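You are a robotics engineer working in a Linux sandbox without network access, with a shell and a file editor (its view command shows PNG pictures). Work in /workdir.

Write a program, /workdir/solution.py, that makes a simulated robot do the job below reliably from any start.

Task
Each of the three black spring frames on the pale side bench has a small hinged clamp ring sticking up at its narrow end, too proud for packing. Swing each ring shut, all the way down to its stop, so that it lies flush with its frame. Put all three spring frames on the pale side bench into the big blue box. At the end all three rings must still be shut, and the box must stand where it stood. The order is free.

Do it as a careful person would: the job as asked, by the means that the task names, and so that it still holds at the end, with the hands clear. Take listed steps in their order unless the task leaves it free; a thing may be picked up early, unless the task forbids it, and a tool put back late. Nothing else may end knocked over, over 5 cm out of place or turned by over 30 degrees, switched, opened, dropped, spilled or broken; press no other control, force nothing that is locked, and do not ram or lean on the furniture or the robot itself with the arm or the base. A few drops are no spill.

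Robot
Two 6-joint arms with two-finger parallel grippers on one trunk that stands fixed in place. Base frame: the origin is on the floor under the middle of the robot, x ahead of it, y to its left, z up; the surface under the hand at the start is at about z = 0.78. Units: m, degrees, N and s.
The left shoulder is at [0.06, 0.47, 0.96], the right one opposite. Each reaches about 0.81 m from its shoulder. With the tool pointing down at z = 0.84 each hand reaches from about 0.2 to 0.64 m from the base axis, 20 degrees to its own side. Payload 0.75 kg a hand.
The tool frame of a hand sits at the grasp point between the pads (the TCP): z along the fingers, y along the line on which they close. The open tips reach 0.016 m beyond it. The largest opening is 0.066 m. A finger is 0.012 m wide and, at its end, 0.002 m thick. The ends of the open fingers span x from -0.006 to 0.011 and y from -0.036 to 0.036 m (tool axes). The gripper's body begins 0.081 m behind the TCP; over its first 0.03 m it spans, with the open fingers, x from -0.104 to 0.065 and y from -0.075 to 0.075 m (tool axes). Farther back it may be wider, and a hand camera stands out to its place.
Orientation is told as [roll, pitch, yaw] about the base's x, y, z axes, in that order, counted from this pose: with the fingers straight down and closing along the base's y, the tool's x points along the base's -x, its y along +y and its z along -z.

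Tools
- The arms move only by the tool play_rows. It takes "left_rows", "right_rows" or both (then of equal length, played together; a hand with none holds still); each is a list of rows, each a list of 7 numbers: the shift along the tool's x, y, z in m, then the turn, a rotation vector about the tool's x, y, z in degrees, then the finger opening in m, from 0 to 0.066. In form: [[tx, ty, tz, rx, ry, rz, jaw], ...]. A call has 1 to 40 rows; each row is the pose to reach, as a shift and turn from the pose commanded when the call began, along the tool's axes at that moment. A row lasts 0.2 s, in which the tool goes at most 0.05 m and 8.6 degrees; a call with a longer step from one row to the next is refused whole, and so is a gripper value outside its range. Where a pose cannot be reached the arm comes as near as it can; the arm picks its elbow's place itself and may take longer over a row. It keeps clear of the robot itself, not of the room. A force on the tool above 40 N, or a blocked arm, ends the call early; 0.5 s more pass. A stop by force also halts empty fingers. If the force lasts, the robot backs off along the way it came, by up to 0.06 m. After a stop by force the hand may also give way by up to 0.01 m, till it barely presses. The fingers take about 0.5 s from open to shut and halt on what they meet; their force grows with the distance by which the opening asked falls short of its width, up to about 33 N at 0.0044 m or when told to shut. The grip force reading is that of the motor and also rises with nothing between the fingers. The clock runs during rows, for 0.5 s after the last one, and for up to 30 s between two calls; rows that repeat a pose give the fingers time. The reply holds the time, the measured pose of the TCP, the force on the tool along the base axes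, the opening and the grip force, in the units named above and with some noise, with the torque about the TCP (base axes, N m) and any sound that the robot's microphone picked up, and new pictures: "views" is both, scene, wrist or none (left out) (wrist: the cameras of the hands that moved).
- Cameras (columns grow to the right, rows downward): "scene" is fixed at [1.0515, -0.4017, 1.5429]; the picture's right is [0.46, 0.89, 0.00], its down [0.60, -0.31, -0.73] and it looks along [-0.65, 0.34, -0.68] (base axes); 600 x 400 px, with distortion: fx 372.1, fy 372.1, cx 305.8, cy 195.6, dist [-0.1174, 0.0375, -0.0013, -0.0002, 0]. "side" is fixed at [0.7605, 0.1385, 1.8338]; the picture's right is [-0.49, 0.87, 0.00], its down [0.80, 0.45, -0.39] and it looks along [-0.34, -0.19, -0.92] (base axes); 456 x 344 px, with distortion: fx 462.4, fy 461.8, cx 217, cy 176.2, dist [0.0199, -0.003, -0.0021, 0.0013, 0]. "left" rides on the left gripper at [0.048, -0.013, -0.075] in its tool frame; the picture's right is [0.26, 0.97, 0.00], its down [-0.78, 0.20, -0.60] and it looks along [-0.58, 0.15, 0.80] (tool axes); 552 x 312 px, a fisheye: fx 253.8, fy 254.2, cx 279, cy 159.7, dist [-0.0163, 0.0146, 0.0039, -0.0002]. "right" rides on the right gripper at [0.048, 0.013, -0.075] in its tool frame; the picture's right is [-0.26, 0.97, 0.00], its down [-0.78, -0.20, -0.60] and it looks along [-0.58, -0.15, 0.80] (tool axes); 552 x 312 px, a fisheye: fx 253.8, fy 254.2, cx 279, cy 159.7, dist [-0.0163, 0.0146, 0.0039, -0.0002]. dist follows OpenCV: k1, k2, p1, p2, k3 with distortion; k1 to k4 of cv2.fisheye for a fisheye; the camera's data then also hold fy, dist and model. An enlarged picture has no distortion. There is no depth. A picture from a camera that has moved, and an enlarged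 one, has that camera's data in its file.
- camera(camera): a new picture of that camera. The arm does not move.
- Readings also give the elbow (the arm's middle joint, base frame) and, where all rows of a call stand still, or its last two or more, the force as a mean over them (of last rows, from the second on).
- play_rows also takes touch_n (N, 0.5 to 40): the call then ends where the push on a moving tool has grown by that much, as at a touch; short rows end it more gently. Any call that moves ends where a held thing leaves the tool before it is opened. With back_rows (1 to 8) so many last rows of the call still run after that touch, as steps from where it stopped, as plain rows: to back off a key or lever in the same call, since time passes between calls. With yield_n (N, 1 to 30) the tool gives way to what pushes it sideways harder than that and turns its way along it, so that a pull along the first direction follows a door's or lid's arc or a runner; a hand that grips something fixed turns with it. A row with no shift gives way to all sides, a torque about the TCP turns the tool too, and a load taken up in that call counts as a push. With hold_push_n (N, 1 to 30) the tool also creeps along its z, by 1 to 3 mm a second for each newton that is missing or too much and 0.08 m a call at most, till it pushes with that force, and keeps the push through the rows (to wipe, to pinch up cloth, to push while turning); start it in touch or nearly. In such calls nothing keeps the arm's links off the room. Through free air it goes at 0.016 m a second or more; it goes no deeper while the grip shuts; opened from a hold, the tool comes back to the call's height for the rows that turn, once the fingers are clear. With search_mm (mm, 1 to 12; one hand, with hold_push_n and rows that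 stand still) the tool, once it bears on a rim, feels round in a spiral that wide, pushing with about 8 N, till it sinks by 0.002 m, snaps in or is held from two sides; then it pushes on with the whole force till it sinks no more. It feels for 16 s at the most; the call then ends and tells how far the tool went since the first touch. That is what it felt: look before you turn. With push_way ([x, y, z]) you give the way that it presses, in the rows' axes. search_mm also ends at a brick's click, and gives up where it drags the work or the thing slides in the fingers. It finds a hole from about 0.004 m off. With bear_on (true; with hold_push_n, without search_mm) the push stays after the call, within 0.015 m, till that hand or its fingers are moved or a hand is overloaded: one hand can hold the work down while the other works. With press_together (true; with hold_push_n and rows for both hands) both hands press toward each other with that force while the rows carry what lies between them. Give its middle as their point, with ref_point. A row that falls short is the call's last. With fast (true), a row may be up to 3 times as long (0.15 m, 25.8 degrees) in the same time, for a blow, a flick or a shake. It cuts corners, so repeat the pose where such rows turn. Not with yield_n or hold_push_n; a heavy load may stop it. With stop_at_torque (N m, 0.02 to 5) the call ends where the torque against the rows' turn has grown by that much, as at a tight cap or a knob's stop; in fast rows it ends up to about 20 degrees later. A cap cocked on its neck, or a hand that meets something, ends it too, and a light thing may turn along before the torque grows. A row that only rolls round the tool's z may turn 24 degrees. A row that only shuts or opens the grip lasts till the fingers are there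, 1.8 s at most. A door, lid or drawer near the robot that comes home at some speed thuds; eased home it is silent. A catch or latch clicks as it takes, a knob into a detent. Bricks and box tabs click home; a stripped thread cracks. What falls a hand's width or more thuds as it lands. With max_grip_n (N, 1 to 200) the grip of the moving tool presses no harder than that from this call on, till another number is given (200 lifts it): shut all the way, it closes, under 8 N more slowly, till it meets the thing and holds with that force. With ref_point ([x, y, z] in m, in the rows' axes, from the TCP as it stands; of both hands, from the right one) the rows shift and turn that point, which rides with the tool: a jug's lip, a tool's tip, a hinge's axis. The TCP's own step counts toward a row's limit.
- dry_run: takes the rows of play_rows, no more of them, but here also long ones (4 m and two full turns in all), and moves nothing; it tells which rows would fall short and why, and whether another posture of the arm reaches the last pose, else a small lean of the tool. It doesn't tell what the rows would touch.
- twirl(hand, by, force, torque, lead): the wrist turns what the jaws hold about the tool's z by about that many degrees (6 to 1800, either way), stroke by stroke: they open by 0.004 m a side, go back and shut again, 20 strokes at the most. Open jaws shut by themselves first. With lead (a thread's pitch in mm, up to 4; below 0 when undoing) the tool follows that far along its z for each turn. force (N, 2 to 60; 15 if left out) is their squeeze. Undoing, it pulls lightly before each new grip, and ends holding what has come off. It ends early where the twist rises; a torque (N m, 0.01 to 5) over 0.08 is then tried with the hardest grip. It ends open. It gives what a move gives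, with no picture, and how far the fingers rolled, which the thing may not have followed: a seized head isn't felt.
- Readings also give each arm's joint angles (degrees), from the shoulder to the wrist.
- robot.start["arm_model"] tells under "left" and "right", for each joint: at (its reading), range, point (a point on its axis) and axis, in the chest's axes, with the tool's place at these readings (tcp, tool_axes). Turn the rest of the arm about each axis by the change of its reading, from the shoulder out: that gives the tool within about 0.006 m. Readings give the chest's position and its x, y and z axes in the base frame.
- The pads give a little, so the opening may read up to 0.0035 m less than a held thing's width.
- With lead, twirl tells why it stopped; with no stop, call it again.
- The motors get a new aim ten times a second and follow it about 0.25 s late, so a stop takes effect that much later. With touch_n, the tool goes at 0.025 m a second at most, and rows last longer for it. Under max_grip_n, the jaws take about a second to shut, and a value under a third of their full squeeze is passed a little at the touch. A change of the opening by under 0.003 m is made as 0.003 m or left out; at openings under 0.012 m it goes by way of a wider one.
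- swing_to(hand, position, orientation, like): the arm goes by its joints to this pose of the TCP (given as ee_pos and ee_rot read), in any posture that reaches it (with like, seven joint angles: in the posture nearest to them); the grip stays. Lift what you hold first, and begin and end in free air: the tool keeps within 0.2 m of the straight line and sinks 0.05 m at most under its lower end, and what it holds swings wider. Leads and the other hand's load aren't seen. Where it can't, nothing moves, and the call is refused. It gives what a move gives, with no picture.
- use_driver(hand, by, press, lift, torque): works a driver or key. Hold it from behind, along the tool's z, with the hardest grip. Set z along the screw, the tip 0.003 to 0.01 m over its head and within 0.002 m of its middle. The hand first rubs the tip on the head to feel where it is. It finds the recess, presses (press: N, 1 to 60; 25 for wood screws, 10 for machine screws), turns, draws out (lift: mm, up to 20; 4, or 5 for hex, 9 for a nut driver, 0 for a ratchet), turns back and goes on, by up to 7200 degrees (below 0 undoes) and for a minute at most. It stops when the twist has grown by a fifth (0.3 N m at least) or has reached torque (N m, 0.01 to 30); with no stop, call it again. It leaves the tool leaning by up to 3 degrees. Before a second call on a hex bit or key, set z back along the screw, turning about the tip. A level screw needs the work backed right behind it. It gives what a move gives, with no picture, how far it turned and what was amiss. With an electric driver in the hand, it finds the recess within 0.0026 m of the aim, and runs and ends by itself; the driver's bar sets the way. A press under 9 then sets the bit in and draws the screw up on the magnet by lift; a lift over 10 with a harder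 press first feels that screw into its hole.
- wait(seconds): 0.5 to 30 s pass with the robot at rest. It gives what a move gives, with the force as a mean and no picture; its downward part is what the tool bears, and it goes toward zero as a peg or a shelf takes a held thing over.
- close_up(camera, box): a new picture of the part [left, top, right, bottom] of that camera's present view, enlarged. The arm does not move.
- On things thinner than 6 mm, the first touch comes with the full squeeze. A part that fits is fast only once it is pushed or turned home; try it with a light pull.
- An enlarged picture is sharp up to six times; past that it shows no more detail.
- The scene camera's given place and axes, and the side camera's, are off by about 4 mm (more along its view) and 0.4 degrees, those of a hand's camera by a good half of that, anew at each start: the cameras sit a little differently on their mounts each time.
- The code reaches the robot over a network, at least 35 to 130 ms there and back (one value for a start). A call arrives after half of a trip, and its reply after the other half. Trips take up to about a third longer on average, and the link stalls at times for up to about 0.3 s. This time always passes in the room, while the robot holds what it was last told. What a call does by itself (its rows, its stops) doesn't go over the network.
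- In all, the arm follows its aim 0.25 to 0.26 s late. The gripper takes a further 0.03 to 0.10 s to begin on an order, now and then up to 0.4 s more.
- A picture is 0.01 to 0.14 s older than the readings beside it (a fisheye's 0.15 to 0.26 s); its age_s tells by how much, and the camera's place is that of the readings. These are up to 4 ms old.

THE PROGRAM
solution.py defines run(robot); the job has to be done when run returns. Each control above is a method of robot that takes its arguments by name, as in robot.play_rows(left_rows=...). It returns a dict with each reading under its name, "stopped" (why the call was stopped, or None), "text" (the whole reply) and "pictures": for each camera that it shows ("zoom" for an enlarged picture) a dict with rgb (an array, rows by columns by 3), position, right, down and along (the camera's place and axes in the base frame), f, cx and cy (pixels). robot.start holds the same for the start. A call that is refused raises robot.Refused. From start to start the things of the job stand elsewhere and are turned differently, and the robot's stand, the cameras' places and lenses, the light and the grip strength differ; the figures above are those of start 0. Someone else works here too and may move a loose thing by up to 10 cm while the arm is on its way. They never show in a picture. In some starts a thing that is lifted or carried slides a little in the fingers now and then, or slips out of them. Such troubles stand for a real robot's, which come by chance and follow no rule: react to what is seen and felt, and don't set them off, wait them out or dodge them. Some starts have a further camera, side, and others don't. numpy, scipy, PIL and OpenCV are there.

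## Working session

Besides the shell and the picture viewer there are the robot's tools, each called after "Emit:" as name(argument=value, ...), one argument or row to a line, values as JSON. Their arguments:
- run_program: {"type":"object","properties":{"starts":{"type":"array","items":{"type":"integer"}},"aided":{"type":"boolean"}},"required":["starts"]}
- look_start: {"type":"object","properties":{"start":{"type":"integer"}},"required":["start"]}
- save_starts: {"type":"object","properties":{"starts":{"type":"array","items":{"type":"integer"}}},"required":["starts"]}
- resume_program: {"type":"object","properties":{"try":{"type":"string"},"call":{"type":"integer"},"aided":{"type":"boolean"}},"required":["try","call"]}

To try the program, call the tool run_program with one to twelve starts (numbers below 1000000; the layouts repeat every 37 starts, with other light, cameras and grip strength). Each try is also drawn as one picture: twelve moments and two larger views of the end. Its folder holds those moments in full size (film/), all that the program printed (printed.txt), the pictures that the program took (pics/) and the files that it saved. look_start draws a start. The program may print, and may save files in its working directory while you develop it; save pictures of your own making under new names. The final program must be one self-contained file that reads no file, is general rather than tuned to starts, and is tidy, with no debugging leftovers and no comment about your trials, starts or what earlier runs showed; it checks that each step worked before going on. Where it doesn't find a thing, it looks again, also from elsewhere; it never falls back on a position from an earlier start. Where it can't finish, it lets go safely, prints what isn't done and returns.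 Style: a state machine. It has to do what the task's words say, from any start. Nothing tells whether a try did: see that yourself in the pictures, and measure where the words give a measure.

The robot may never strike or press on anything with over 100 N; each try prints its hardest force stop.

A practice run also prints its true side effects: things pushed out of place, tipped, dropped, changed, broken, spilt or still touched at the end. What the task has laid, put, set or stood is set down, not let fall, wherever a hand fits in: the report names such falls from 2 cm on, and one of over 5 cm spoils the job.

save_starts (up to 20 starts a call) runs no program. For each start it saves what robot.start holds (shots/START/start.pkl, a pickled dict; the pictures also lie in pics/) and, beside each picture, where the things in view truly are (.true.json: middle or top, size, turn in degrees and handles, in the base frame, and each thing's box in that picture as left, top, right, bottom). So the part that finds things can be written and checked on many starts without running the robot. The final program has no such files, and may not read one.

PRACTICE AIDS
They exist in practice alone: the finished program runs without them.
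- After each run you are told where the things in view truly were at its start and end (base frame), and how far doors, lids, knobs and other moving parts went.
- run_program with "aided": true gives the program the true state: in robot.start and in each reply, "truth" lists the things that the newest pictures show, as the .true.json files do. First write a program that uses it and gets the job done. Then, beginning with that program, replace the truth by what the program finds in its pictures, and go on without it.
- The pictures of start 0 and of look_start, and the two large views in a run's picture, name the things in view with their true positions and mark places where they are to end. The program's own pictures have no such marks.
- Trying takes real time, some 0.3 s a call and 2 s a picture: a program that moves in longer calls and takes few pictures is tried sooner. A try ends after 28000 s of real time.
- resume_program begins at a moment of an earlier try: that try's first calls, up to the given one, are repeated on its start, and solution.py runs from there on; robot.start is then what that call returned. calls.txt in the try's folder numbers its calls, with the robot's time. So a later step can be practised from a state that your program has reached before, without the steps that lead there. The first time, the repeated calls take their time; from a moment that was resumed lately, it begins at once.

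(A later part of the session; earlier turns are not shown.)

```bash
cd /workdir; cat src/g_plan.py src/e_control.py
```

```text
# ---------------------------------------------------------------- choosing places and grasps

HOVER = 0.03
STACK = 0.069       # how much higher a frame stands on another's caps
LEAST, ENOUGH, PLENTY = -3 * MM, 6 * MM, 12 * MM    # margins round the padded shapes


def leaning(tilt, facing):
    """The tool's axes in a frame's: closing along the hinge, leaning toward the wide end by tilt."""
    return turn("x", tilt) @ turn("z", 90 * facing) @ TOOL_DOWN


def grasp(tilt, facing=1):
    """The tool in a frame's axes, across both rails, with the pads near enough the balance point to hold."""
    y, z = (-21, 70) if tilt > 20 else (-10.5, 73.5) if tilt > -10 else (-14, 73.5)
    return pose((0, y * MM, z * MM), leaning(tilt, facing))


GRASP_WAYS = [(tilt, 1) for tilt in (0, 12, 22, 30, 36, 41, 46, 50, -8)] + [(tilt, -1) for tilt in (0, -8, -16)]
GRASPS = np.array([grasp(*way) for way in GRASP_WAYS])
# How well each grasp keeps the frame from pivoting between the pads.
FIRMNESS = np.interp([tilt for tilt, _ in GRASP_WAYS], (-16, -8, 0, 22, 30), (0.1, 0.6, 0.8, 0.85, 1))
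RING_TILTS = np.repeat([0, 12, -12, 24], 2)
RING_STANCES = [leaning(tilt, facing) for tilt, facing in zip(RING_TILTS, itertools.cycle((1, -1)))]
RING_EDGE = np.array([0, 36.5, 9.3]) * MM       # the far upper edge of the shut ring, from the pivot
RING_HOVER = 0.022
FINGERTIP = np.array([0, 0, 0.016])


def over_ring(stance, angles, height):
    """Tool poses, in a frame's axes, with the fingertips so high over the ring's edge at these angles."""
    edges = PIVOT + about(0, np.radians(angles)) @ RING_EDGE
    return pose(edges + (0, -2 * MM, height) - stance @ FINGERTIP, stance)


def grasp_ease(rooms, places):
    """Margins, by place, arm and grasp, for coming down to a frame from the hover."""
    tools, eases = places[..., None, :, :] @ GRASPS, []
    for room in rooms:
        ease = room.ease(tools)
        free = ease > LEAST
        ease[free] = np.minimum(ease[free], room.ease(raised(tools[free], HOVER)))
        eases.append(np.minimum(ease, PLENTY))
    return np.stack(eases, axis=-2)


def strength(rooms, tools):
    """A margin that stands for how well each arm can lift there: the farther the shoulder leans out, the less."""
    beyond = np.stack([room.linkage.solve(tools)[..., 1] - room.lifting_shoulder for room in rooms], axis=-2)
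    return np.interp(beyond, (-4, 0, 8, 30), (PLENTY, ENOUGH, MM, 0))


def lifting_ease(rooms, places):
    """Margins, by place, arm and grasp, for picking a frame up."""
    return np.minimum(grasp_ease(rooms, places), strength(rooms, places[..., None, :, :] @ GRASPS))


def ring_ease(rooms, places, angle):
    """Margins, by place, arm and stance, for shutting a ring that stands at this angle.
    Leaning fingertips start a raised ring best, upright ones seat a lowered ring best."""
    key_poses = [(over_ring(stance, RING_UP, RING_HOVER), *over_ring(stance, (RING_UP, 0), -5 * MM))
                 for stance in RING_STANCES]
    tools = places[..., None, None, :, :] @ np.array(key_poses)
    ease = np.stack([room.ease(tools).min(axis=-1) for room in rooms], axis=-2)
    return np.minimum(ease, PLENTY - 0.1 * MM * np.abs(RING_TILTS - (10 if angle > 60 else 1)))


def best_of(ease):
    return ease.max(axis=(-2, -1))


def where_best(values):
    return np.unravel_index(np.argmax(values), values.shape)


def floor_places(rooms, box, boxed, rng):
    """Free poses on the box's floor, with their margins by place, arm and grasp."""
    x, y, yaw = np.meshgrid(np.arange(-126, 127, 6) * MM, np.arange(-54, 55, 6) * MM, np.arange(0, 360, 10))
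    places = rng.permutation(upright(x.ravel(), y.ravel(), yaw.ravel(), BOX_FLOOR))
    gaps = np.min(BOX_INNER - np.abs(apply(places, OUTLINE[:4, :3])[..., :2]), axis=(1, 2)) - OUTLINE[0, 3]
    places, gaps = box @ places[gaps > 0], gaps[gaps > 0]
    for frame in boxed:
        gaps = np.minimum(gaps, spacing(frame.place, places))
    places, gaps = places[gaps > LEAST], gaps[gaps > LEAST]
    ease = np.full((len(places), len(rooms), len(GRASPS)), -1.0)
    for first in range(0, len(places), 300):
        part = slice(first, first + 300)
        ease[part] = np.minimum(grasp_ease(rooms, places[part]), gaps[part, None, None])
        if np.sum(best_of(ease) > ENOUGH) > 700:
            break
    kept = np.argsort(-best_of(ease))[:min(1600, np.sum(best_of(ease) > LEAST))]
    return places[kept], ease[kept]


def room_for_two_more(places, ease, stack_ease):
    """For each place the best margin left for a second frame on the floor and a third on either."""
    margins, best = np.zeros(len(places)), best_of(ease)
    tools = places @ GRASPS[ease.max(axis=1).argmax(axis=1)]
    for k, place in enumerate(places):
        others = np.flatnonzero(np.linalg.norm(places[:, :2, 3] - place[:2, 3], axis=1) > 0.11)
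        margin = np.min([best[others], spacing(place, places[others]),
                         np.maximum(stack_ease[others], stack_ease[k])], axis=0)
        top = np.argsort(-margin)[:8]
        hand = look_up(FIELD, apply(inverse(place) @ tools[others[top]], HAND[:, :3])) - HAND[:, 3]
        margins[k] = np.minimum(margin[top], hand.min(axis=1)).max(initial=-1.0)
    return margins


def box_places(rooms, box, boxed, later, rng):
    """Places in the box and their worth, by place, arm and grasp, with so many frames to come later.
    The arms' reach allows two frames on the floor; a third may have to stand on one, feet on caps."""
    places, ease = floor_places(rooms, box, boxed, rng)
    stacks = [raised(frame.place, STACK) for frame in boxed if frame.z < BENCH_Z + STACK and not frame.doubtful]
    stacks = np.reshape([place for place in stacks if all(gap(place, frame.place)[0] > 0.05 for frame in boxed)],
                        (-1, 4, 4))
    stack_ease = grasp_ease(rooms, stacks)
    if not later or not len(places):
        return np.concatenate([places, stacks]), np.concatenate([ease, np.minimum(stack_ease, 0.3 * stack_ease)])
    outlook = np.maximum(best_of(grasp_ease(rooms, raised(places, STACK))), stack_ease.max(initial=-1.0))
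    if later > 1:
        outlook = room_for_two_more(places, ease, outlook)
    return places, 0.9 * np.minimum(ease, np.maximum(outlook, LEAST)[:, None, None]) + 0.1 * ease


def on_ground(ground, places):
    """Whether all feet stand among these points, which are known to be bench."""
    hull = ConvexHull(ground).equations
    return np.max(apply(places, OUTLINE[:4, :3])[..., :2] @ hull[:, :2].T + hull[:, 2], axis=(1, 2)) < 0.003


def bench_places(ground, box, others, near, rng):
    """Free poses on the bench, the nearer the likelier to come first."""
    x, y, yaw = rng.uniform((0.24, -0.5, 0), (0.52, 0.5, 360), (12000, 3)).T
    places = upright(x, y, yaw)
    springs = apply(places, OUTLINE[:4, :3])
    gaps = cuboid_distance(apply(inverse(box), springs)[..., :2], -BOX_OUTER, BOX_OUTER).min(axis=1) - OUTLINE[0, 3]
    for frame in others:
        gaps = np.minimum(gaps, spacing(frame.place, places))
    places = places[on_ground(ground, places) & (gaps > PLENTY)]
    distance = np.linalg.norm(places[:, :2, 3] - near[:2, 3], axis=1)
    return places[np.argsort((distance + 0.05) * rng.uniform(size=len(places)))]


def viewpoints(room, mount, aim, distance, marks, side):
    """Postures from which the hand's camera sees a point over the fingers, with fewest marks hidden by the box
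    and, if it can be, not from behind the point as told by the direction side."""
    ray = mount[:3, :3] @ (0, -0.31, 0.95)
    yaw, lean, heading = np.radians([*itertools.product(range(0, 360, 15), (8, 25, 42), range(0, 360, 45))]).T
    axes = about(2, heading) @ about(1, lean) @ about(2, yaw - heading) @ TOOL_DOWN
    axes = axes[(axes @ ray)[:, 2] < (-0.72 if distance < 0.35 else -0.55)]
    cameras = aim - distance * axes @ ray
    joints = room.linkage.solve(pose(cameras - axes @ mount[:3, 3], axes))
    joints, cameras = joints[slack(joints) > 0], cameras[slack(joints) > 0]
    sight_lines = np.linspace(marks, cameras[:, None], 30)
    hidden = np.any(wall_distance(apply(room.to_box, sight_lines)) < 0.003, axis=0).sum(axis=-1)
    flaws = hidden + 0.5 * ((cameras - aim) @ side < 0)
    roomy = room.clearance(joints) > 0.03
    return joints[roomy & (flaws <= flaws[roomy].min(initial=np.inf))]


# ---------------------------------------------------------------- driving an arm

ROW_SHIFT, ROW_TURN, ROWS_PER_CALL = 0.046, 8.0, 40


def steps_between(a, b, shift, angle):
    distance, turned = gap(a, b)
    count = int(max(1, np.ceil(distance / shift), np.ceil(turned / angle)))
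    return [blend(a, b, k / count) for k in range(1, count + 1)]


def stretched(joints):
    """Then friction alone can read as a force that stops the arm, above all while the shoulder lifts slowly."""
    return joints[2] < JOINT_LOW[2] + 3


class Arm:
    """Drives one arm along joint paths, leading each joint by as much as friction holds it back."""

    def __init__(self, robot, name, survey):
        self.robot, self.name, self.survey, self.reading = robot, name, survey, robot.start
        self.side = 1 if name == "left" else -1
        self.index = survey.enter(ARM_ERRORS)
        self.model = robot.start["arm_model"][name], np.array(robot.start["chest position"])
        self.as_read = Linkage(*self.model)
        self.command, self.jaw = self.read_tool, OPEN
        self.held = None        # the pose of a held frame in the tool's axes
        self.mount = inverse(self.read_tool) @ View(robot.start["pictures"][name]).pose
        self.rest = self.as_read.solve(pose((0.3, self.as_read.shoulder[1], 1.16), TOOL_DOWN))
        self.way = np.ones(6, int)      # for each joint, whether it last rose
        self.learnt = np.zeros((2, 6))  # corrections of the lags
        self.lifting_shoulder = LIFTING_SHOULDER

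    def read(self, what):
        return self.reading[f"{self.name}_{what}"]

    @property
    def read_tool(self):
        return pose(self.read("ee_pos"), turn("xyz", self.read("ee_rot")) @ TOOL_DOWN)

    @property
    def joints(self):
        return self.as_read.solve(self.read_tool)

    @property
    def linkage(self):
        return Linkage(*self.model, self.survey.state[self.index[:6]])

    @property
    def tool(self):
        """Where the tool truly is, as far as the survey knows."""
        return self.linkage.tool(self.joints)

    def look(self):
        reply = self.robot.camera(camera=self.name)
        note("     T", reply.get("t"), true_things(reply))
        return HandView(reply["pictures"][self.name], self)

    def reach(self, joints):
        return np.linalg.norm(apply(self.as_read.tool(joints), (0, 0, -0.1))[:2] - self.as_read.shoulder[:2])

    def lags(self, joints):
        """Where the joints come to rest beside their command, after falling and after rising in angle."""
        reach = self.reach(joints)
        friction = np.array([(0.2, 0.35 + 4.2 * reach, 0.85, 0.17, 0.25, 0.18),
                             (-0.15, 1.4 * reach - 0.46, -0.05, -0.19, -0.2, -0.16)])
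        sag = np.array([(0, 2.0 * reach, 0.1, 0, 0, 0), (0, 0.8 * reach, 0.1, 0, 0, 0)])
        return friction + sag * (self.held is not None) + self.learnt

    def swing(self, joints):
        """Goes to these joints by an absolute command, so that the commanded pose is known afterwards."""
        self.command = self.as_read.tool(joints - self.lags(joints).mean(axis=0))
        angles = Rotation.from_matrix(self.command[:3, :3] @ TOOL_DOWN).as_euler("xyz", degrees=True)
        for _ in range(3):
            self.reading = self.robot.swing_to(hand=self.name, position=self.command[:3, 3].tolist(),
                                               orientation=angles.tolist(), like=list(self.read("joint angles")))
            if not self.reading["stopped"]:
                return
            note("SWINGSTOP", self.reading["t"], self.reading["stopped"])

    def play(self, commands):
        """Sends these commanded poses as rows; tells why they were stopped, if they were."""
        for first in range(0, len(commands), ROWS_PER_CALL):
            batch = commands[first:first + ROWS_PER_CALL]
            moves = [inverse(self.command) @ command for command in batch]
            rows = [[*move[:3, 3].tolist(), *rotation_vector(move[:3, :3]).tolist(), self.jaw] for move in moves]
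            self.reading = self.robot.play_rows(**{f"{self.name}_rows": rows})
            self.command = batch[-1]
            if reason := self.reading["stopped"]:
                note("STOP", self.reading["t"], reason, self.read("contact_force"), self.joints, self.way)
                self.swing(self.joints)
                return reason
        return None

    def leading(self, path):
        """The commands that take the joints along a path, and hold them at its end."""
        commands, turning_point = [self.command], self.joints
        for joints in path:
            moved = np.abs(joints - turning_point) > 0.1
            self.way = np.where(moved, joints > turning_point, self.way)
            turning_point = np.where(moved, joints, turning_point)
            command = self.as_read.tool(joints - self.lags(joints)[self.way, range(6)])
            commands += steps_between(commands[-1], command, ROW_SHIFT, ROW_TURN)
        return commands[1:] + commands[-1:]

    def follow(self, path):
        """One row for each set of joints in the path; tells whether nothing but friction stopped them."""
        for _ in range(4):
            reason = self.play(self.leading(path))
            far_out = self.joints[1] > LIFTING_SHOULDER or self.joints[2] < JOINT_LOW[2] + 11
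            if not reason or "force" not in reason or not far_out:
                return not reason
            if self.miss(path[-1]) < 8 * MM:
                return True
            ahead = path[np.argmin(span(self.joints, path)):]
            path = ahead[(len(ahead) - 1) % 2::2]
        return False

    def miss(self, joints):
        return gap(self.read_tool, self.as_read.tool(joints))[0]

    def learn(self, joints):
        """Takes in by how much a move through free air has missed these joints."""
        note("   lag", self.name, int(self.held is not None), self.way, self.joints, self.joints - joints + self.learnt[self.way, range(6)], "miss", (self.read_tool - self.as_read.tool(joints))[:3, 3] / MM, self.read("contact_force"))
        self.learnt[self.way, range(6)] += 0.7 * np.clip(self.joints - joints, -1, 1)

    def settle(self, joints, tolerance):
        """Works off what is left of the way to these joints, in free air."""
        for _ in range(3):
            self.learn(joints)
            if self.miss(joints) < tolerance or stretched(joints) or not self.follow(joints[None]):
                return

    def setting(self, place, least=-np.inf, most=np.inf):
        """The joints that put the held frame there, in a stretched arm with the shoulder's angle limited."""
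        joints = self.linkage.solve(place @ inverse(self.held))
        if not stretched(joints):
            return joints
        return self.linkage.with_shoulder(joints, np.clip(joints[1], least, most), self.held[:3, 3])

    def grip(self, jaw):
        self.jaw = jaw
        self.play([self.command])

    def line(self, tools, step):
        """The joint path along straight lines from here through these tool poses."""
        corners = [self.tool, *tools]
        poses = [tool for a, b in zip(corners, corners[1:]) for tool in steps_between(a, b, step, 5)]
        return self.linkage.solve(np.array(poses))
```

```bash
cd /workdir; cat src/a_geom.py src/b_vision.py
```

```text
import itertools
from contextlib import suppress
from dataclasses import dataclass
from functools import cached_property

import cv2
import numpy as np
from scipy.interpolate import PchipInterpolator
from scipy.linalg import block_diag
from scipy.ndimage import map_coordinates
from scipy.spatial import ConvexHull, cKDTree
from scipy.spatial.transform import Rotation

MM = 0.001
BENCH_Z = 0.78
TOOL_DOWN = np.diag([-1.0, 1.0, -1.0])


# ---------------------------------------------------------------- poses

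def pose(position=(0, 0, 0), rotation=np.eye(3)):
    """A 4 x 4 pose, or an array of them."""
    matrix = np.zeros((*np.broadcast_shapes(np.shape(position)[:-1], rotation.shape[:-2]), 4, 4))
    matrix[..., :3, :3], matrix[..., :3, 3], matrix[..., 3, 3] = rotation, position, 1
    return matrix


def about(axis, radians):
    """The rotation about axis 0, 1 or 2 for one angle or an array of them."""
    i, j = (axis + 1) % 3, (axis + 2) % 3
    matrix = np.zeros((*np.shape(radians), 3, 3))
    matrix[..., axis, axis] = 1
    matrix[..., i, i] = matrix[..., j, j] = np.cos(radians)
    matrix[..., j, i], matrix[..., i, j] = np.sin(radians), -np.sin(radians)
    return matrix


def turn(axes, degrees):
    return Rotation.from_euler(axes, degrees, degrees=True).as_matrix()


def upright(x, y, yaw, z=BENCH_Z):
    return pose(np.stack(np.broadcast_arrays(x, y, z), axis=-1), about(2, np.radians(yaw)))


def inverse(matrix):
    return np.linalg.inv(matrix)


def apply(matrix, points):
    """Points carried by one pose, or by each of an array of poses."""
    origin = matrix[:3, 3] if matrix.ndim == 2 else matrix[..., None, :3, 3]
    return np.asarray(points) @ np.swapaxes(matrix[..., :3, :3], -1, -2) + origin


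def raised(matrix, height):
    return pose((0, 0, height)) @ matrix


def rotation_vector(rotation):
    return Rotation.from_matrix(rotation).as_rotvec(degrees=True)


def from_vector(degrees):
    return Rotation.from_rotvec(degrees, degrees=True).as_matrix()


def yaw_of(matrix):
    return np.degrees(np.arctan2(matrix[..., 1, 0] - matrix[..., 0, 1], matrix[..., 0, 0] + matrix[..., 1, 1]))


def tilt_of(matrix):
    return np.degrees(np.arccos(np.clip(matrix[..., 2, 2], -1, 1)))


def wrap(degrees):
    return (degrees + 180) % 360 - 180


def gap(a, b):
    """Distance and angle between two poses."""
    return (np.linalg.norm(a[:3, 3] - b[:3, 3]),
            np.linalg.norm(rotation_vector(a[:3, :3].T @ b[:3, :3])))


def blend(a, b, share):
    change = rotation_vector(a[:3, :3].T @ b[:3, :3])
    return pose(a[:3, 3] + share * (b[:3, 3] - a[:3, 3]), a[:3, :3] @ from_vector(share * change))


def polyline(corners, spacing):
    corners = np.asarray(corners, float)
    return np.vstack([np.linspace(a, b, int(np.linalg.norm(b - a) / spacing) + 2)
                      for a, b in zip(corners, corners[1:])])


# ---------------------------------------------------------------- the spring frame
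# Its own axes: x along the hinge, y toward the narrow end, z up from its feet.
# The shape is a union of small spheres, rows of (x, y, z, radius).

PIVOT = np.array([0.0, 14.0, 74.0]) * MM
RING_UP = 85.0
# A frame rests in one of two attitudes: on its feet, or on its back, on the hinge's discs and the wide end's caps.
ON_FEET, ON_BACK = pose(), pose((0, -13 * MM, 82 * MM), turn("yx", (180, 13)))
SPRINGS = np.array([[33.1, 59.3], [-33.1, 59.3], [55.1, -59.1], [-55.1, -59.1]]) * MM
SPRING_PHASES = (141, 316, 90, 267)
COIL_TURNS = (0, 0.5, 0.75, 1, 1.25, 1.5, 2, 2.5, 3, 3.25, 3.5, 3.75, 4, 4.5)
COIL_RADII = (5.9, 5.9, 8.0, 13.5, 17.7, 19.6, 21.1, 21.4, 20.9, 19.4, 15.6, 8.9, 5.9, 5.7)
COIL_HEIGHTS = (1.0, 1.0, 1.0, 2.8, 6.0, 11.0, 22.6, 34.9, 46.6, 51.8, 55.4, 57.1, 56.5, 55.6)
RAIL = np.array([[47.0, -62.0, 64.1], [23.6, -38.7, 67.7], [22.6, -13.8, 70.8],
                 [22.8, 32.5, 70.4], [25.8, 58.2, 61.6]])


def spheres(centres, radius):
    return np.c_[centres, np.full(len(centres), radius)] * MM


def circle(radius, start=0, end=360, spacing=1.5):
    angles = np.radians(np.arange(start, end, np.degrees(spacing / radius)))
    return radius * np.c_[np.cos(angles), np.sin(angles)]


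def body_shape():
    parts = []
    turns = np.linspace(0, COIL_TURNS[-1], 300)
    radii = PchipInterpolator(COIL_TURNS, COIL_RADII)(turns)
    heights = PchipInterpolator(COIL_TURNS, COIL_HEIGHTS)(turns)
    for (x, y), phase in zip(SPRINGS / MM, SPRING_PHASES):
        angles = 2 * np.pi * turns + np.radians(phase)
        parts.append(spheres(np.c_[x + radii * np.cos(angles), y + radii * np.sin(angles), heights], 2))
        for radius, z in ((8.0, 64.1), (4.0, 65.5), (4.5, 60.0)):
            cap = circle(radius) + (x, y)
            parts.append(spheres(np.c_[cap, np.full(len(cap), z)], 2))
    across = np.linspace(-1, 1, 70)
    parts.append(spheres(np.c_[47 * across, 10.9 * across ** 2 - 66, np.full(70, 59.6)], 2))
    parts.append(spheres(polyline([(-29, 64.2, 60.6), (29, 64.2, 60.6)], 1.5), 2))
    parts.append(spheres(polyline([(-38, 14, 74), (38, 14, 74)], 2), 4))
    for side in (-1, 1):
        parts.append(spheres(polyline(RAIL * (side, 1, 1), 1.5), 2.8))
        for x in (21.5, 23.9):
            parts.append(spheres(polyline([(side * x, -5, 70.7), (side * x, 29, 70.5)], 2), 4))
        for x, radius in ((14.5, 11.8), (17.5, 11.8), (20.5, 11.8), (23.5, 11.8), (26.5, 11.8),
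                          (28.5, 9.5), (31, 5.3), (33.5, 5.3), (36, 5.3), (39.2, 1.9)):
            disc = circle(radius, spacing=2) + PIVOT[1:] / MM
            parts.append(spheres(np.c_[np.full(len(disc), side * x), disc], 2))
    return np.vstack(parts)


def ring_shape():
    """The shut ring, counted from the pivot."""
    band = circle(13.9, -55, 235, 1.2) + (0, 21.6)
    lugs = polyline([(9.3, -8), (9.3, 10)], 1.5)
    outline = np.vstack([band, lugs, lugs * (-1, 1)])
    return np.vstack([spheres(np.c_[outline, np.full(len(outline), z)], 1)
                      for z in np.linspace(-9.3, 9.3, 13)])


BODY, RING = body_shape(), ring_shape()
RADII = np.r_[BODY[:, 3], RING[:, 3]]
RADIUS_GROUPS = [np.flatnonzero(RADII == radius) for radius in np.unique(RADII)]


def attitude_of(place):
    return ON_FEET if tilt_of(place) < 90 else ON_BACK


def frame_points(ring_angle):
    return np.vstack([BODY[:, :3], RING[:, :3] @ turn("x", ring_angle).T + PIVOT])


# ---------------------------------------------------------------- pictures

class View:
    """One picture with its camera."""

    def __init__(self, picture):
        self.rgb = np.asarray(picture["rgb"])
        self.size = np.array(self.rgb.shape[1::-1])
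        self.pose = pose(picture["position"], np.c_[picture["right"], picture["down"], picture["along"]])
        self.focal = np.array([picture["f"], picture.get("fy", picture["f"])])
        self.centre = np.array([picture["cx"], picture["cy"]])
        self.fisheye = picture.get("model") == "fisheye"
        self.dist = picture.get("dist", np.zeros(5))

    def project(self, points):
        """Pixels of these points, and the pixels per metre at each."""
        local = (np.atleast_2d(points) - self.pose[:3, 3]) @ self.pose[:3, :3]
        distance = np.linalg.norm(local, axis=1)
        if self.fisheye:
            off_axis = np.hypot(local[:, 0], local[:, 1]) + 1e-12
            angle = np.arctan2(off_axis, local[:, 2])
            bent = angle * np.polyval([*self.dist[3::-1], 1], np.minimum(angle, 1.6) ** 2)
            flat = local[:, :2] * (bent / off_axis)[:, None]
            scale = self.focal[0] / distance
        else:
            depth = np.maximum(local[:, 2], 1e-3)
            x, y = local[:, 0] / depth, local[:, 1] / depth
            k1, k2, p1, p2, k3 = self.dist
            r2 = np.minimum(x * x + y * y, 2.0)
            gain = 1 + r2 * (k1 + r2 * (k2 + r2 * k3))
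            flat = np.c_[x * gain + 2 * p1 * x * y + p2 * (r2 + 2 * x * x),
                         y * gain + p1 * (r2 + 2 * y * y) + 2 * p2 * x * y]
            scale = self.focal[0] * np.sqrt(distance / depth) / depth
        return flat * self.focal + self.centre, scale

    def shows(self, pixels, border=0):
        return np.all((pixels >= border) & (pixels <= self.size - 1 - border), axis=1)

    def sample(self, image, pixels, outside=0.0):
        values = np.full(len(pixels), outside, np.float32)
        seen = self.shows(pixels)
        columns, rows = np.round(pixels[seen]).astype(int).T
        values[seen] = image[rows, columns]
        return values

    @cached_property
    def brightness(self):
        return cv2.GaussianBlur(self.rgb.max(axis=2).astype(np.float32), (0, 0), 0.6)

    def darkness(self, width):
        """How much darker than its surroundings each thin thing is (0 to 1), and where that tells."""
        width = int(np.clip(width, 7, 121)) | 1
        kernel = cv2.getStructuringElement(cv2.MORPH_ELLIPSE, (width, width))
        ground = cv2.morphologyEx(self.brightness, cv2.MORPH_CLOSE, kernel)
        lit = ground > 0.45 * np.percentile(ground, 85)
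        return np.clip((1 - self.brightness / (ground + 1)) / 0.6, 0, 1) * lit, lit

    @cached_property
    def edges(self):
        """Sub-pixel outline points of dark things, with normals toward the bright side."""
        window = np.ones((7, 7), np.uint8)
        high, low = cv2.dilate(self.brightness, window), cv2.erode(self.brightness, window)
        level = self.brightness - (high + low) / 2
        strong = (low < 0.6 * high) & (high - low > 0.2 * np.percentile(self.brightness, 85))
        return crossings(level, strong, self.brightness)

    @cached_property
    def blueness(self):
        """Excess of blue over green with the colour cast taken out, and that as a share of both."""
        _, green, blue = cv2.split(cv2.GaussianBlur(self.rgb.astype(np.float32), (0, 0), 0.8))
        pale = green >= np.percentile(green, 90)
        green *= np.clip(np.median(blue[pale] / (green[pale] + 1)), 0.8, 1.12)
        return blue - green, (blue - green) / (blue + green + 16)

    def expose_for_blue(self):
        """Cuts off what is brighter than most of the box, so that its shaded inside counts as lit."""
        blue = self.brightness[self.blueness[1] > 0.11]
        self.brightness = np.minimum(self.brightness, np.percentile(blue, 75) if blue.size else 255)

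    @cached_property
    def blue_edges(self):
        """Sub-pixel outline points of blue things, with normals toward the blue side."""
        excess, share = self.blueness
        window = np.ones((7, 7), np.uint8)
        level = excess - (cv2.dilate(excess, window) + cv2.erode(excess, window)) / 2
        return crossings(level, (cv2.dilate(share, window) > 0.11) & (cv2.erode(share, window) < 0.06), excess)


def crossings(level, allowed, image):
    """Where level changes sign, and the direction in which image rises there."""
    slope = np.dstack([cv2.Sobel(image, cv2.CV_32F, 1, 0), cv2.Sobel(image, cv2.CV_32F, 0, 1)])
    points, normals = [], []
    for step, here, there in (((0, 1), level[:-1, :-1], level[1:, :-1]),
                              ((1, 0), level[:-1, :-1], level[:-1, 1:])):
        rows, columns = np.nonzero((here * there < 0) & allowed[:-1, :-1])
        share = here[rows, columns] / (here[rows, columns] - there[rows, columns])
        points.append(np.c_[columns, rows] + share[:, None] * step)
        normals.append(slope[rows, columns] + slope[rows + step[1], columns + step[0]])
    normals = np.vstack(normals)
    return np.vstack(points), normals / (np.linalg.norm(normals, axis=1, keepdims=True) + 1e-9)


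# ---------------------------------------------------------------- fitting a model

MIDDLE = np.array([0, 0, 0.05])


def nudged(place, change):
    """A thing's pose shifted by change[:3] and turned by change[3:6] about its middle."""
    centre = apply(place, MIDDLE)
    rotation = from_vector(change[3:6])
    return pose(centre + change[:3] - rotation @ centre, rotation) @ place


def change_between(a, b):
    return np.r_[apply(b, MIDDLE) - apply(a, MIDDLE), rotation_vector(b[:3, :3] @ a[:3, :3].T)]


def fitting_step(slopes, error, gate, change, freedom):
    """A robust Gauss-Newton step, and the covariance that the picture leaves of the pose."""
    weighted = slopes / (1 + (2 * error / gate) ** 2)
    firmness = weighted @ slopes.T
    step = np.linalg.solve(firmness / gate ** 2 + np.diag(freedom ** -2.0),
                           weighted @ error / gate ** 2 + change / freedom ** 2)
    vague = np.diag(np.repeat([0.3, 60], 3) ** -2.0)
    return step, np.linalg.inv(firmness[:6, :6] * min(1, 100 / (len(error) + 1)) + vague)


# ---------------------------------------------------------------- finding frames

# How far a fit may stray from its guess: in x, y, z, in the turn about each, and in the ring's angle.
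FREE_FIT = np.array([0.03, 0.03, 0.03, 6, 6, 10, 20])
KNOWN_RING_FIT = np.array([0.03, 0.03, 0.03, 6, 6, 10, 0.1])
STANDING_FIT = np.array([0.03, 0.03, 0.002, 0.3, 0.3, 10, 20])
PROBES = BODY[np.unique(np.round(BODY[:, :3] / 0.008), axis=0, return_index=True)[1], :3]


@dataclass
class Sighting:
    place: np.ndarray
    ring: float
    support: float = 0.0    # share of the visible outline that lies on an edge of the picture
    visible: float = 0.0    # share of the outline that can be seen at all
    spread: np.ndarray = None

    @property
    def likely(self):
        """Good enough to tell that a frame is there, though not to measure it."""
        return self.support > 0.35 and self.visible > 0.25

    @property
    def sure(self):
        """Good enough for a frame that is expected there, and may be half hidden by the fingers."""
        return self.support > 0.5 and self.visible > 0.25

    @property
    def certain(self):
        """Good enough for a frame that was not known to be there."""
        return self.support > 0.7 and self.visible > 0.45


def search_frames(view, low, high, count, floor, attitude):
    """The likeliest poses of resting frames whose middles lie between two corners."""
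    pitch, rim, layer, probes = 0.003, 36, 0.008, apply(attitude, PROBES)
    xs, ys = (np.arange(a - rim * pitch, b + rim * pitch, pitch) for a, b in zip(low, high))
    grid = np.stack(np.meshgrid(xs, ys, indexing="ij"), axis=-1).reshape(-1, 2)
    nearest = np.clip(view.pose[:2, 3], low, high)
    dark, _ = view.darkness(0.04 * view.project([*nearest, floor + 0.07])[1][0])
    layers = []
    for z in np.arange(0, probes[:, 2].max() + layer, layer):
        pixels, _ = view.project(np.c_[grid, np.full(len(grid), floor + z)])
        plan = view.sample(dark, pixels).reshape(len(xs), len(ys))
        layers.append(cv2.GaussianBlur(plan, (0, 0), 0.9) - 0.9 * cv2.GaussianBlur(plan, (0, 0), 6))
    shape = np.array([len(xs), len(ys)]) - 2 * rim
    best, best_yaw = np.full(shape, -1.0, np.float32), np.zeros(shape)
    for yaw in range(0, 360, 5):
        cells = np.round(probes @ turn("z", yaw).T / (pitch, pitch, layer)).astype(int) + (rim, rim, 0)
        score = np.zeros(shape, np.float32)
        for i, j, k in cells:
            score += layers[k][i:i + shape[0], j:j + shape[1]]
        best_yaw[score > best] = yaw
        best = np.maximum(best, score)
    found = []
    for _ in range(count):
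        i, j = np.unravel_index(np.argmax(best), shape)
        if best[i, j] < 0.04 * len(PROBES):
            break
        found.append(upright(xs[i + rim], ys[j + rim], best_yaw[i, j], floor) @ attitude)
        best[max(i - 8, 0):i + 9, max(j - 8, 0):j + 9] = -1
    return found


def nearest_spheres(pixels, radii, points):
    """For each point its distance from the frame's outline and the sphere that forms it there."""
    distance, index = np.full(len(points), np.inf), np.zeros(len(points), int)
    for group in RADIUS_GROUPS:
        reach, member = cKDTree(pixels[group]).query(points)
        reach -= radii[group[member]]
        closer = reach < distance
        distance[closer], index[closer] = reach[closer], group[member[closer]]
    return distance, index


def silhouette(view, place, ring, part=slice(None)):
    pixels, scale = view.project(apply(place, frame_points(ring)[part]))
    mask = np.zeros(view.rgb.shape[:2], np.uint8)
    seen = view.shows(pixels, -20)
    for (u, v), radius in zip(np.round(pixels[seen] * 16), (scale * RADII[part])[seen] * 16):
        cv2.circle(mask, (int(u), int(v)), int(radius), 1, -1, cv2.LINE_8, 4)
    return mask


def fit_frame(view, place, ring, freedom=FREE_FIT, gates=(8, 8, 6, 6, 5, 4, 4, 3, 3, 2, 2, 1.5, 1.5, 1.2)):
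    """Moves the model till its outline lies on the picture's edges."""
    def model(change, index=slice(None)):
        local = frame_points(ring + change[6])[index]
        pixels, scale = view.project(apply(nudged(place, change), local))
        return pixels, scale * RADII[index]

    change, steps = np.zeros(7), np.diag([1e-4] * 3 + [0.05] * 4)
    pixels, _ = model(change)
    per_mm = view.project(apply(place, MIDDLE))[1][0] * MM
    points, normals = view.edges
    near = cKDTree(pixels[::5]).query(points)[0] < 20 * per_mm
    thin = max(1, near.sum() // 2000)
    points, normals = points[near][::thin], normals[near][::thin]
    if len(points) < 60:
        return Sighting(place, ring)
    for gate in gates:
        gate = max(gate * per_mm, 1.2)
        pixels, radii = model(change)
        error, index = nearest_spheres(pixels, radii, points)
        outward = points - pixels[index]
        facing = np.sum(outward * normals, axis=1) > 0.5 * np.linalg.norm(outward, axis=1)
        used = facing & (np.abs(error) < gate)
        error, index, targets = error[used], index[used], points[used]
        slopes = []
        for step in steps:
            pixels, radii = model(change + step, index)
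            slopes.append((np.linalg.norm(targets - pixels, axis=1) - radii - error) / step.sum())
        step, spread = fitting_step(np.array(slopes), error, gate, change, freedom)
        change -= 1.3 * step
    place, ring = nudged(place, change), ring + change[6]
    return Sighting(place, ring, *judge(view, place, ring), spread)


def judge(view, place, ring):
    """A sighting's support and its visible share."""
    mask = silhouette(view, place, ring).astype(np.float32)
    soft = cv2.GaussianBlur(mask, (0, 0), 0.7)
    outline, inward = crossings(soft - 0.5, np.ones(mask.shape, bool), soft)
    pixels, scale = view.project(apply(place, PROBES))
    _, lit = view.darkness(0.04 * scale.mean())
    clear = view.sample(cv2.erode(lit.astype(np.uint8), np.ones((5, 5))), outline) > 0
    points, normals = view.edges
    if clear.sum() < 60 or not len(points):
        return 0.0, 0.0
    distance, index = cKDTree(points).query(outline[clear])
    met = (distance < max(1.3, 0.8 * MM * scale.mean())) & (np.sum(normals[index] * inward[clear], axis=1) < -0.5)
    return met.mean(), clear.mean() * view.shows(pixels).mean()


def ring_angle(view, place):
    """The ring's angle that best explains the dark pixels round the hinge."""
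    dark, lit = view.darkness(0.05 * view.project(apply(place, PIVOT))[1][0])
    evidence = (dark - 0.5) * lit * (1 - silhouette(view, place, 0, slice(len(BODY))))
    angles = np.arange(-4, 105, 6.0)
    scores = [np.sum(evidence * silhouette(view, place, angle, slice(len(BODY), None))) for angle in angles]
    return angles[np.argmax(scores)]


def sight_frame(view, guess, ring):
    """Pose and ring angle of a frame that is within a centimetre or so of the guess."""
    rough = fit_frame(view, guess, ring)
    if rough.support < 0.35 or attitude_of(guess) is ON_BACK:
        return rough
    return fit_frame(view, rough.place, ring_angle(view, rough.place), FREE_FIT, (3, 2, 2, 1.5, 1.5, 1.2, 1, 1))


def sight_frames(view, low, high, count, floor=BENCH_Z, attitude=ON_FEET):
    """All frames that this picture shows between two corners, the surest first."""
    def vacant(place):
        return all(spacing(other.place, place) > -0.025 for other in found)

    found = []
    for guess in search_frames(view, low, high, 3 * count + 1, floor, attitude):
        if len(found) < count and vacant(guess):
            sighting = sight_frame(view, guess, RING_UP if attitude is ON_FEET else 0)
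            if sighting.certain and vacant(sighting.place):
                found.append(sighting)
    return found
```

```bash
cd /workdir; cat src/d_survey.py src/d_arm.py; cat hg1.py; cat exlean.py; cat build.sh; cat src/0_debug.py
```

```text
# ---------------------------------------------------------------- where things truly are

# Standard deviations: of the joints' offsets and the camera's mount, of a sighting, and of a thing's x, y, yaw.
ARM_ERRORS = np.r_[1, 0.8, 0.8, 3, 2, 5, np.full(3, 2.5 * MM), np.full(3, 0.2)]
SIGHT_ERRORS = np.repeat([0.5 * MM, 0.25], 3)
ROUGH, LOST = np.array([0.01, 0.01, 3]), np.array([0.1, 0.1, 60])
UNLIKELY = 30.0     # squared misfit, in standard deviations, from which a sighting is not believed
LEANS = 4.0, 30.0   # tilts at which a frame is taken to lean


class Survey:
    """A Kalman filter over each arm's errors (joint offsets, camera mount) and each thing's x, y, yaw."""

    def __init__(self):
        self.state, self.spread = np.zeros(0), np.zeros((0, 0))

    def enter(self, errors):
        index = len(self.state) + np.arange(len(errors))
        self.state = np.r_[self.state, np.zeros(len(errors))]
        self.spread = np.pad(self.spread, (0, len(errors)))
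        self.loosen(index, errors)
        return index

    def loosen(self, index, errors):
        self.spread[index, index] += errors ** 2

    def weigh(self, index, misfit, noise):
        """Takes in a misfit, a function of these states, unless it is too unlikely."""
        start, prior = self.state[index], self.spread[np.ix_(index, index)]
        steps, guess = np.diag(np.sqrt(np.diag(prior)) / 100), start
        for _ in range(3):
            error = misfit(guess)
            slopes = np.array([(misfit(guess + step) - error) / step.sum() for step in steps]).T
            error -= slopes @ (guess - start)
            weight = np.linalg.inv(slopes @ prior @ slopes.T + noise)
            gain = self.spread[:, index] @ slopes.T @ weight
            guess = start - gain[index] @ error
        self.surprise = error @ weight @ error
        if self.surprise > 30:
            return False
        self.state -= gain @ error
        self.spread -= gain @ slopes @ self.spread[index]
        self.spread = (self.spread + self.spread.T) / 2
        return True


class Thing:
    """Something that rests in a known attitude at a known height."""

    def __init__(self, survey, place, errors):
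        self.survey, self.index = survey, survey.enter(errors)
        self.put(place)
        self.z = BENCH_Z

    @property
    def place(self):
        return self.place_for(self.survey.state[self.index])

    def place_for(self, state):
        return upright(*state, self.z) @ self.lean @ self.attitude

    def put(self, place):
        self.attitude, self.lean = attitude_of(place), pose()
        footing = place @ inverse(self.attitude)
        self.survey.state[self.index], self.z = (*footing[:2, 3], yaw_of(footing)), footing[2, 3]

    def moved_to(self, place):
        self.survey.loosen(self.index, LOST)
        self.put(place)

    def seen(self, view, sighting):
        """Takes in a sighting by a hand's camera; tells whether it fits a resting thing."""
        def misfit(state):
            expected = view.pose @ inverse(view.camera_for(state[:-3])) @ self.place_for(state[-3:])
            return change_between(expected, sighting.place)

        distance = gap(view.pose, sighting.place)[0]
        noise = sighting.spread + np.diag(SIGHT_ERRORS ** 2) * max(1, distance / 0.25) ** 2
        index = np.r_[view.index, self.index]
        if self.survey.weigh(index, misfit, noise):
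            return True
        self.survey.loosen(self.index, LOST)
        return self.survey.weigh(index, misfit, noise) or self.survey.weigh(index, misfit, 16 * noise)


class Frame(Thing):
    def __init__(self, survey, place, astray):
        super().__init__(survey, place, LOST)
        self.ring, self.presses, self.shut = RING_UP * (self.attitude is ON_FEET), 0, False
        self.astray = astray                        # lost and found again, so it may have fallen
        self.boxed, self.doubtful = False, False    # doubtful: let go in the box, but not seen standing there

    @property
    def leaning(self):
        return tilt_of(self.lean) > 0

    def seen(self, view, sighting):
        """A fallen frame may have come to rest leaning, against something or with a foot off the bench."""
        if self.astray and not self.boxed and sighting.certain:
            footing = sighting.place @ inverse(self.attitude)
            level = upright(*footing[:2, 3], yaw_of(footing), self.z)
            self.lean = inverse(level) @ footing if LEANS[0] < tilt_of(footing) < LEANS[1] else pose()
        return super().seen(view, sighting)


class HandView(View):
    """A picture of a hand's camera, placed as the survey has it."""

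    def __init__(self, picture, arm):
        super().__init__(picture)
        self.index, self.linkage, self.joints = arm.index, arm.as_read, arm.joints
        self.mount = inverse(self.linkage.tool(self.joints)) @ self.pose
        self.pose = self.camera_for(arm.survey.state[self.index])

    def camera_for(self, errors):
        return self.linkage.tool(self.joints + errors[:6]) @ pose(errors[6:9], from_vector(errors[9:])) @ self.mount

# ---------------------------------------------------------------- the arms

OPEN = 0.066
ELBOW_OFFSET = 11.23
JOINT_HIGH = np.array([120, 66, 165, 150, 121, 168])
JOINT_LOW = np.array([-120, -60, 46, -150, 14, -168])
STRETCHED_LOW = np.array([-120, -60, 23, -150, 14, -168])    # only to reach into the box
LIFTING_SHOULDER = 42.0     # farther out, the shoulder's friction may keep it from lifting a frame


def slack(joints, low=JOINT_LOW):
    """How many degrees the joints keep from their limits."""
    return np.minimum(joints - low, JOINT_HIGH - joints).min(axis=-1)


class Linkage:
    """Kinematics of one arm. Joints: swing, shoulder, elbow, forearm roll, wrist bend, wrist roll.
    Each truly stands at its reading plus its offset."""

    def __init__(self, model, chest, offsets=np.zeros(6)):
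        self.offsets = offsets
        shoulder, elbow, wrist = (np.array(model["point"][k]) for k in (1, 3, 5))
        self.shoulder = shoulder + chest
        self.upper = np.linalg.norm(elbow - shoulder)
        self.fore = np.linalg.norm(wrist - elbow)
        self.hand = np.linalg.norm(model["tcp"] - wrist)

    def solve(self, tools):
        """The joints for one tool pose or an array of them; out of reach, the elbow is beyond its limit."""
        axes = tools[..., :3, :3]
        x, y, z = np.moveaxis(tools[..., :3, 3] - self.hand * axes[..., 2] - self.shoulder, -1, 0)
        bend = (x * x + y * y + z * z - self.upper ** 2 - self.fore ** 2) / (2 * self.upper * self.fore)
        bend = np.maximum(np.arccos(np.clip(bend, -1, 1)), np.radians(STRETCHED_LOW[2] - ELBOW_OFFSET - 4))
        lean = np.arctan2(np.hypot(x, y), z) - np.arctan2(self.fore * np.sin(bend),
                                                          self.upper + self.fore * np.cos(bend))
        swing = np.arctan2(y, x)
        wrist = np.swapaxes(about(2, swing) @ about(1, lean + bend), -1, -2) @ axes
        joints = np.degrees(np.stack([swing, lean, bend, np.arctan2(wrist[..., 1, 2], wrist[..., 0, 2]),
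                                      np.arccos(np.clip(wrist[..., 2, 2], -1, 1)),
                                      np.arctan2(wrist[..., 2, 1], -wrist[..., 2, 0])], axis=-1))
        return joints + (0, -ELBOW_OFFSET, ELBOW_OFFSET, 0, 0, 0) - self.offsets

    def chain(self, joints):
        """Poses of forearm and wrist, both at the wrist's axis, and of the tool."""
        swing, shoulder, elbow, roll, bend, spin = np.moveaxis(np.radians(joints + self.offsets), -1, 0)
        upper = about(2, swing) @ about(1, shoulder + np.radians(ELBOW_OFFSET))
        fore = about(2, swing) @ about(1, shoulder + elbow) @ about(2, roll)
        wrist = fore @ about(1, bend)
        centre = self.shoulder + self.upper * upper[..., 2] + self.fore * fore[..., 2]
        return (pose(centre, fore), pose(centre, wrist),
                pose(centre + self.hand * wrist[..., 2], wrist @ about(2, spin)))

    def tool(self, joints):
        return self.chain(joints)[2]

    def with_shoulder(self, joints, shoulder, point):
        """Nearly the same posture at another shoulder angle, with a point in the tool's axes kept in place."""
        marks = point + np.vstack([np.zeros(3), 0.01 * np.eye(3), -0.01 * np.eye(3)])
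        wanted, steps = apply(self.tool(joints), marks), np.delete(np.eye(6), 1, axis=0)
        joints = np.r_[joints[0], shoulder, joints[2:]]
        for _ in range(3):
            misses = apply(self.tool(np.vstack([joints, joints + 0.1 * steps])), marks) - wanted
            slopes = (misses[1:] - misses[0]).reshape(5, -1) / 0.1
            joints -= np.linalg.lstsq(slopes.T, misses[0].ravel(), rcond=None)[0] @ steps
        return joints
from dev import *
import dev
d='runs/043_start409/pics/'
def hooked(angle,over=0.012):
    r=turn("x",-angle); return pose((0,0,BOX_RIM+over)-r@np.array([0,-0.059,0.04])*(0,0,1)-r@MIDDLE*(1,1,0),r)
ims=[]
for n in ('149_left','152_left','156_right'):
    for blue in (0,1):
        v=View(pic(d+n+'.png')); 
        if blue: v.expose_for_blue()
        best=None; t=time.time()
        for a in (50,70,90):
            att=hooked(a); z=att[2,3]-0.11
            out=[]
            for g in search_frames(v,np.array([0.35,-0.05]),np.array([0.7,0.35]),3,BENCH_Z+z,raised(att,-z)):
                s=fit_frame(v,g,0,KNOWN_RING_FIT); s=fit_frame(v,s.place,0,KNOWN_RING_FIT); out.append(s)
            if out:
                s=max(out,key=lambda s:s.support); print(n,blue,a,out.index(s) if False else '',np.round(apply(s.place,MIDDLE),3),desc(s)[18:])
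                if best is None or s.support>best.support: best=s
        print('  t',round(time.time()-t,1))
    ims.append(overlay(v,[best] if best else [],0.9))
cv2.imwrite('v/hg.png',np.hstack(ims))


# DEV: resumes after the drop of 038_start31
MODEL={'left': {'at': [7.01, -9.87, 0.0, 84.04, -0.09, 106.36, 6.89], 'range': [[-175.0, 175.0], [-104.0, 70.0], [0.0, 0.0], [2.0, 178.0], [-175.0, 175.0], [-105.0, 126.0], [-175.0, 175.0]], 'point': [[0.06, 0.47, -0.048], [0.06, 0.47, 0.0], [0.06, 0.47, 0.0], [0.0672, 0.4691, 0.3058], [0.2582, 0.4456, 0.3603], [0.3536, 0.4339, 0.3876], [0.3527, 0.4341, 0.2829]], 'axis': [[0.0, 0.0, -1.0], [0.1221, 0.9925, 0.0], [0.0, 0.0, 0.0], [0.1221, 0.9925, 0.0], [-0.9549, 0.1175, -0.2728], [0.1217, 0.9926, 0.0015], [0.009, -0.0026, 1.0]], 'slides': [False, False, False, False, False, False, False], 'tcp': [0.3519, 0.4344, 0.1879], 'tool_axes': [[-1.0, 0.0008, 0.0082], [0.0009, 1.0, 0.0026], [-0.0082, 0.0026, -1.0]]}, 'right': {'at': [-0.15, -19.23, 0.0, 90.75, 0.18, 108.85, -0.22], 'range': [[-175.0, 175.0], [-104.0, 70.0], [0.0, 0.0], [2.0, 178.0], [-175.0, 175.0], [-105.0, 126.0], [-175.0, 175.0]], 'point': [[0.06, -0.47, -0.0481], [0.06, -0.47, 0.0], [0.06, -0.47, 0.0], [0.0174, -0.4699, 0.3029], [0.2071, -0.4704, 0.3663], [0.302, -0.4706, 0.398], [0.3013, -0.4703, 0.2932]], 'axis': [[0.0, 0.0, 1.0], [0.0026, 1.0, 0.0], [0.0, 0.0, 0.0], [0.0026, 1.0, 0.0], [0.9484, -0.0025, 0.317], [0.0016, 1.0, 0.003], [-0.0064, 0.003, -1.0]], 'slides': [False, False, False, False, False, False, False], 'tcp': [0.3007, -0.47, 0.1982], 'tool_axes': [[-1.0, -0.0014, 0.0056], [-0.0014, 1.0, 0.0031], [-0.0056, 0.003, -1.0]]}}
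CHEST=[0.0002, 0.0, 0.9601]
class Shim:
    def __init__(s,robot):
        s.r=robot; s.start=dict(robot.start); s.start['arm_model']=MODEL; s.start['chest position']=CHEST
        s.start['pictures']={h:robot.camera(camera=h)['pictures'][h] for h in ("left","right","scene")}
    def __getattr__(s,k): return getattr(s.r,k)
def run(robot):
    P = packer = Packer(Shim(robot))
    scale=np.array([1] * 6 + [1000] * 3 + [1] * 3)
    for arm,e in zip(P.arms,([-0.38,0.04,0.17,-0.84,-2.54,-1.27,0.23,1.88,0.66,-0.09,0,0],[1.71,0.11,-0.04,-5.84,0.19,2.95,3.68,-0.39,-1.93,-0.04,-0.34,0.01])):
        P.survey.state[arm.index]=np.array(e)/scale; P.survey.spread[arm.index,arm.index]=(ARM_ERRORS/8)**2
        arm.swing(arm.joints)
    P.box=Thing(P.survey,upright(0.639,0.0165,121.4),ROUGH/5); P.watched=("scene",upright(0.6455,0.0145,122.0,0.7818))
    for p in (upright(0.6205,0.1035,-68.6,0.787),upright(0.6715,-0.0328,-48.7,0.787)):
        f=Frame(P.survey,p,False); f.put(p); f.ring,f.shut,f.boxed=0.0,True,True; P.frames.append(f)
    P.ground=np.vstack([apply(P.box.place, np.c_[CORNERS * BOX_BASE, np.zeros(5)])[:, :2],*(apply(upright(*g),OUTLINE[:4,:3])[:,:2] for g in ((.304,-.090,6.8),(.295,.409,84.4),(.331,.170,-99.7)))])
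    P.tasks=12; P.task=Task(None,P.arms[1])
    state = packer.find_frames
    while state:
        note("STATE", state.__name__, max(arm.reading["t"] for arm in packer.arms), clock())
        if _t.time() - _T0 > 1500 and state != packer.finish:
            print("DEV: wall limit"); return
        try:
            state = state()
        except (Setback, robot.Refused, ValueError) as setback:
            print("Setback:", setback)
            note("SETBACK", setback)
            state = None if state == packer.finish else packer.recover
#!/bin/bash
cd /workdir && cat src/*.py "$@" > solution.py && python -m py_compile solution.py && wc -l solution.py
import numpy as np, time as _t
np.set_printoptions(precision=2, suppress=True, linewidth=220)
_T0=_t.time()
def note(*a): print(*[f'{x:.1f}' if isinstance(x,float) else x for x in a],file=open('log.txt','a'))
def clock(): return f"wall {_t.time()-_T0:.0f} cpu {_t.process_time():.0f} at {_t.strftime('%H:%M:%S')}"
def _xy(g): return apply(g.place, PIVOT * (0, 0, 1))[:2]
def desc(g): return f"({_xy(g)[0]*1000:.1f} {_xy(g)[1]*1000:.1f} {g.place[2,3]*1000:.1f}) yaw {yaw_of(g.place):.1f} tilt {tilt_of(g.place):.1f} ring {g.ring:.1f} sup {g.support:.2f} vis {g.visible:.2f}"
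_N=[0]
def true_things(r):
    out=''
    for t in r.get('truth') or []:
        if t['centre'][1]<0.58:
            c=' '.join(f'{1000*v:.0f}' for v in t['centre'])
            if t['name']=='seat post clamp': out+=f" ring {t['now']}|"
            elif 'frame' in t['name']: out+=f" {t['name'][-3:]} {c} y{t['yaw']:.0f} t{t['tilt']}|"
    if out==_N[0]: return 'same'
    _N[0]=out
    return out
```

```bash
cd /workdir; ls runs | tail -20; ls runs/043_start409 runs/043_start409/film; ls runs/043_start409/pics | tail -60; cat runs/043_start409/printed.txt | head -40; sed -n 100,170p runs/043_start409/calls.txt | cut -c1-160
```

```text
042_start390
042_start391
042_start392
042_start393
042_start394
042_start395
042_start396
042_start397
043_start406
043_start407
043_start408
043_start409
043_start410
043_start411
043_start412
043_start413
043_start414
043_start415
043_start416
043_start417
runs/043_start409:
calls.txt
film
film.png
pics
printed.txt
solution.py

runs/043_start409/film:
00_0s.png
01_46s.png
02_73s.png
03_112s.png
04_142s.png
05_218s.png
06_291s.png
07_399s.png
08_496s.png
09_691s.png
10_815s.png
11_875s.png
244_left.json
244_left.png
246_left.json
246_left.png
249_left.json
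249_left.png
253_right.json
253_right.png
256_left.json
256_left.png
260_right.json
260_right.png
263_left.json
263_left.png
266_right.json
266_right.png
270_left.json
270_left.png
272_left.json
272_left.png
275_right.json
275_right.png
279_left.json
279_left.png
282_right.json
282_right.png
285_left.json
285_left.png
289_right.json
289_right.png
292_left.json
292_left.png
296_right.json
296_right.png
299_left.json
299_left.png
301_left.json
301_left.png
305_right.json
305_right.png
308_left.json
308_left.png
311_right.json
311_right.png
315_left.json
315_left.png
318_right.json
318_right.png
321_left.json
321_left.png
325_right.json
325_right.png
328_left.json
328_left.png
330_left.json
330_left.png
334_right.json
334_right.png
336_scene.json
336_scene.png
Setback: the frame has been moved
Setback: the frame has left the hand
Setback: the box has been moved
Not done: 1 frame(s) not seen in the box
100 233.6 s play_rows
101 236.0 s play_rows
102 236.1 s camera
103 238.5 s play_rows
104 240.1 s play_rows
105 241.3 s play_rows
106 257.1 s play_rows
107 258.5 s play_rows
108 258.5 s camera
109 264.6 s play_rows
110 264.6 s camera
111 266.8 s play_rows
112 268.4 s play_rows
113 268.4 s camera
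114 270.1 s play_rows
115 271.8 s play_rows
116 271.9 s camera
117 278.2 s play_rows
118 279.0 s swing_to
119 280.2 s play_rows
120 284.4 s play_rows
121 284.4 s camera
122 290.9 s play_rows
123 290.9 s camera
124 300.1 s play_rows
125 308.7 s play_rows
126 308.8 s camera
127 327.4 s play_rows
128 333.9 s play_rows
129 334.0 s camera
130 339.4 s play_rows
131 339.4 s camera
132 341.6 s play_rows
133 343.3 s play_rows
134 343.4 s camera
135 345.6 s play_rows
136 347.2 s play_rows
137 347.2 s camera
138 353.6 s play_rows
139 353.7 s camera
140 354.4 s camera
141 357.9 s play_rows
142 358.0 s camera
143 360.5 s play_rows
144 362.2 s play_rows
145 362.3 s camera
146 363.9 s play_rows
147 363.9 s camera
148 370.6 s play_rows
149 378.2 s play_rows
150 378.3 s camera
151 382.9 s play_rows
152 382.9 s camera
153 385.0 s play_rows
154 386.6 s play_rows
155 386.6 s camera
156 388.8 s play_rows
157 390.3 s play_rows
158 390.4 s camera
159 399.1 s play_rows
160 399.1 s camera
161 401.5 s play_rows
162 403.3 s play_rows
163 403.3 s camera
164 405.1 s play_rows
165 405.1 s camera
166 407.5 s play_rows
167 413.3 s play_rows
168 419.1 s play_rows
169 419.1 s camera
170 425.7 s play_rows
```

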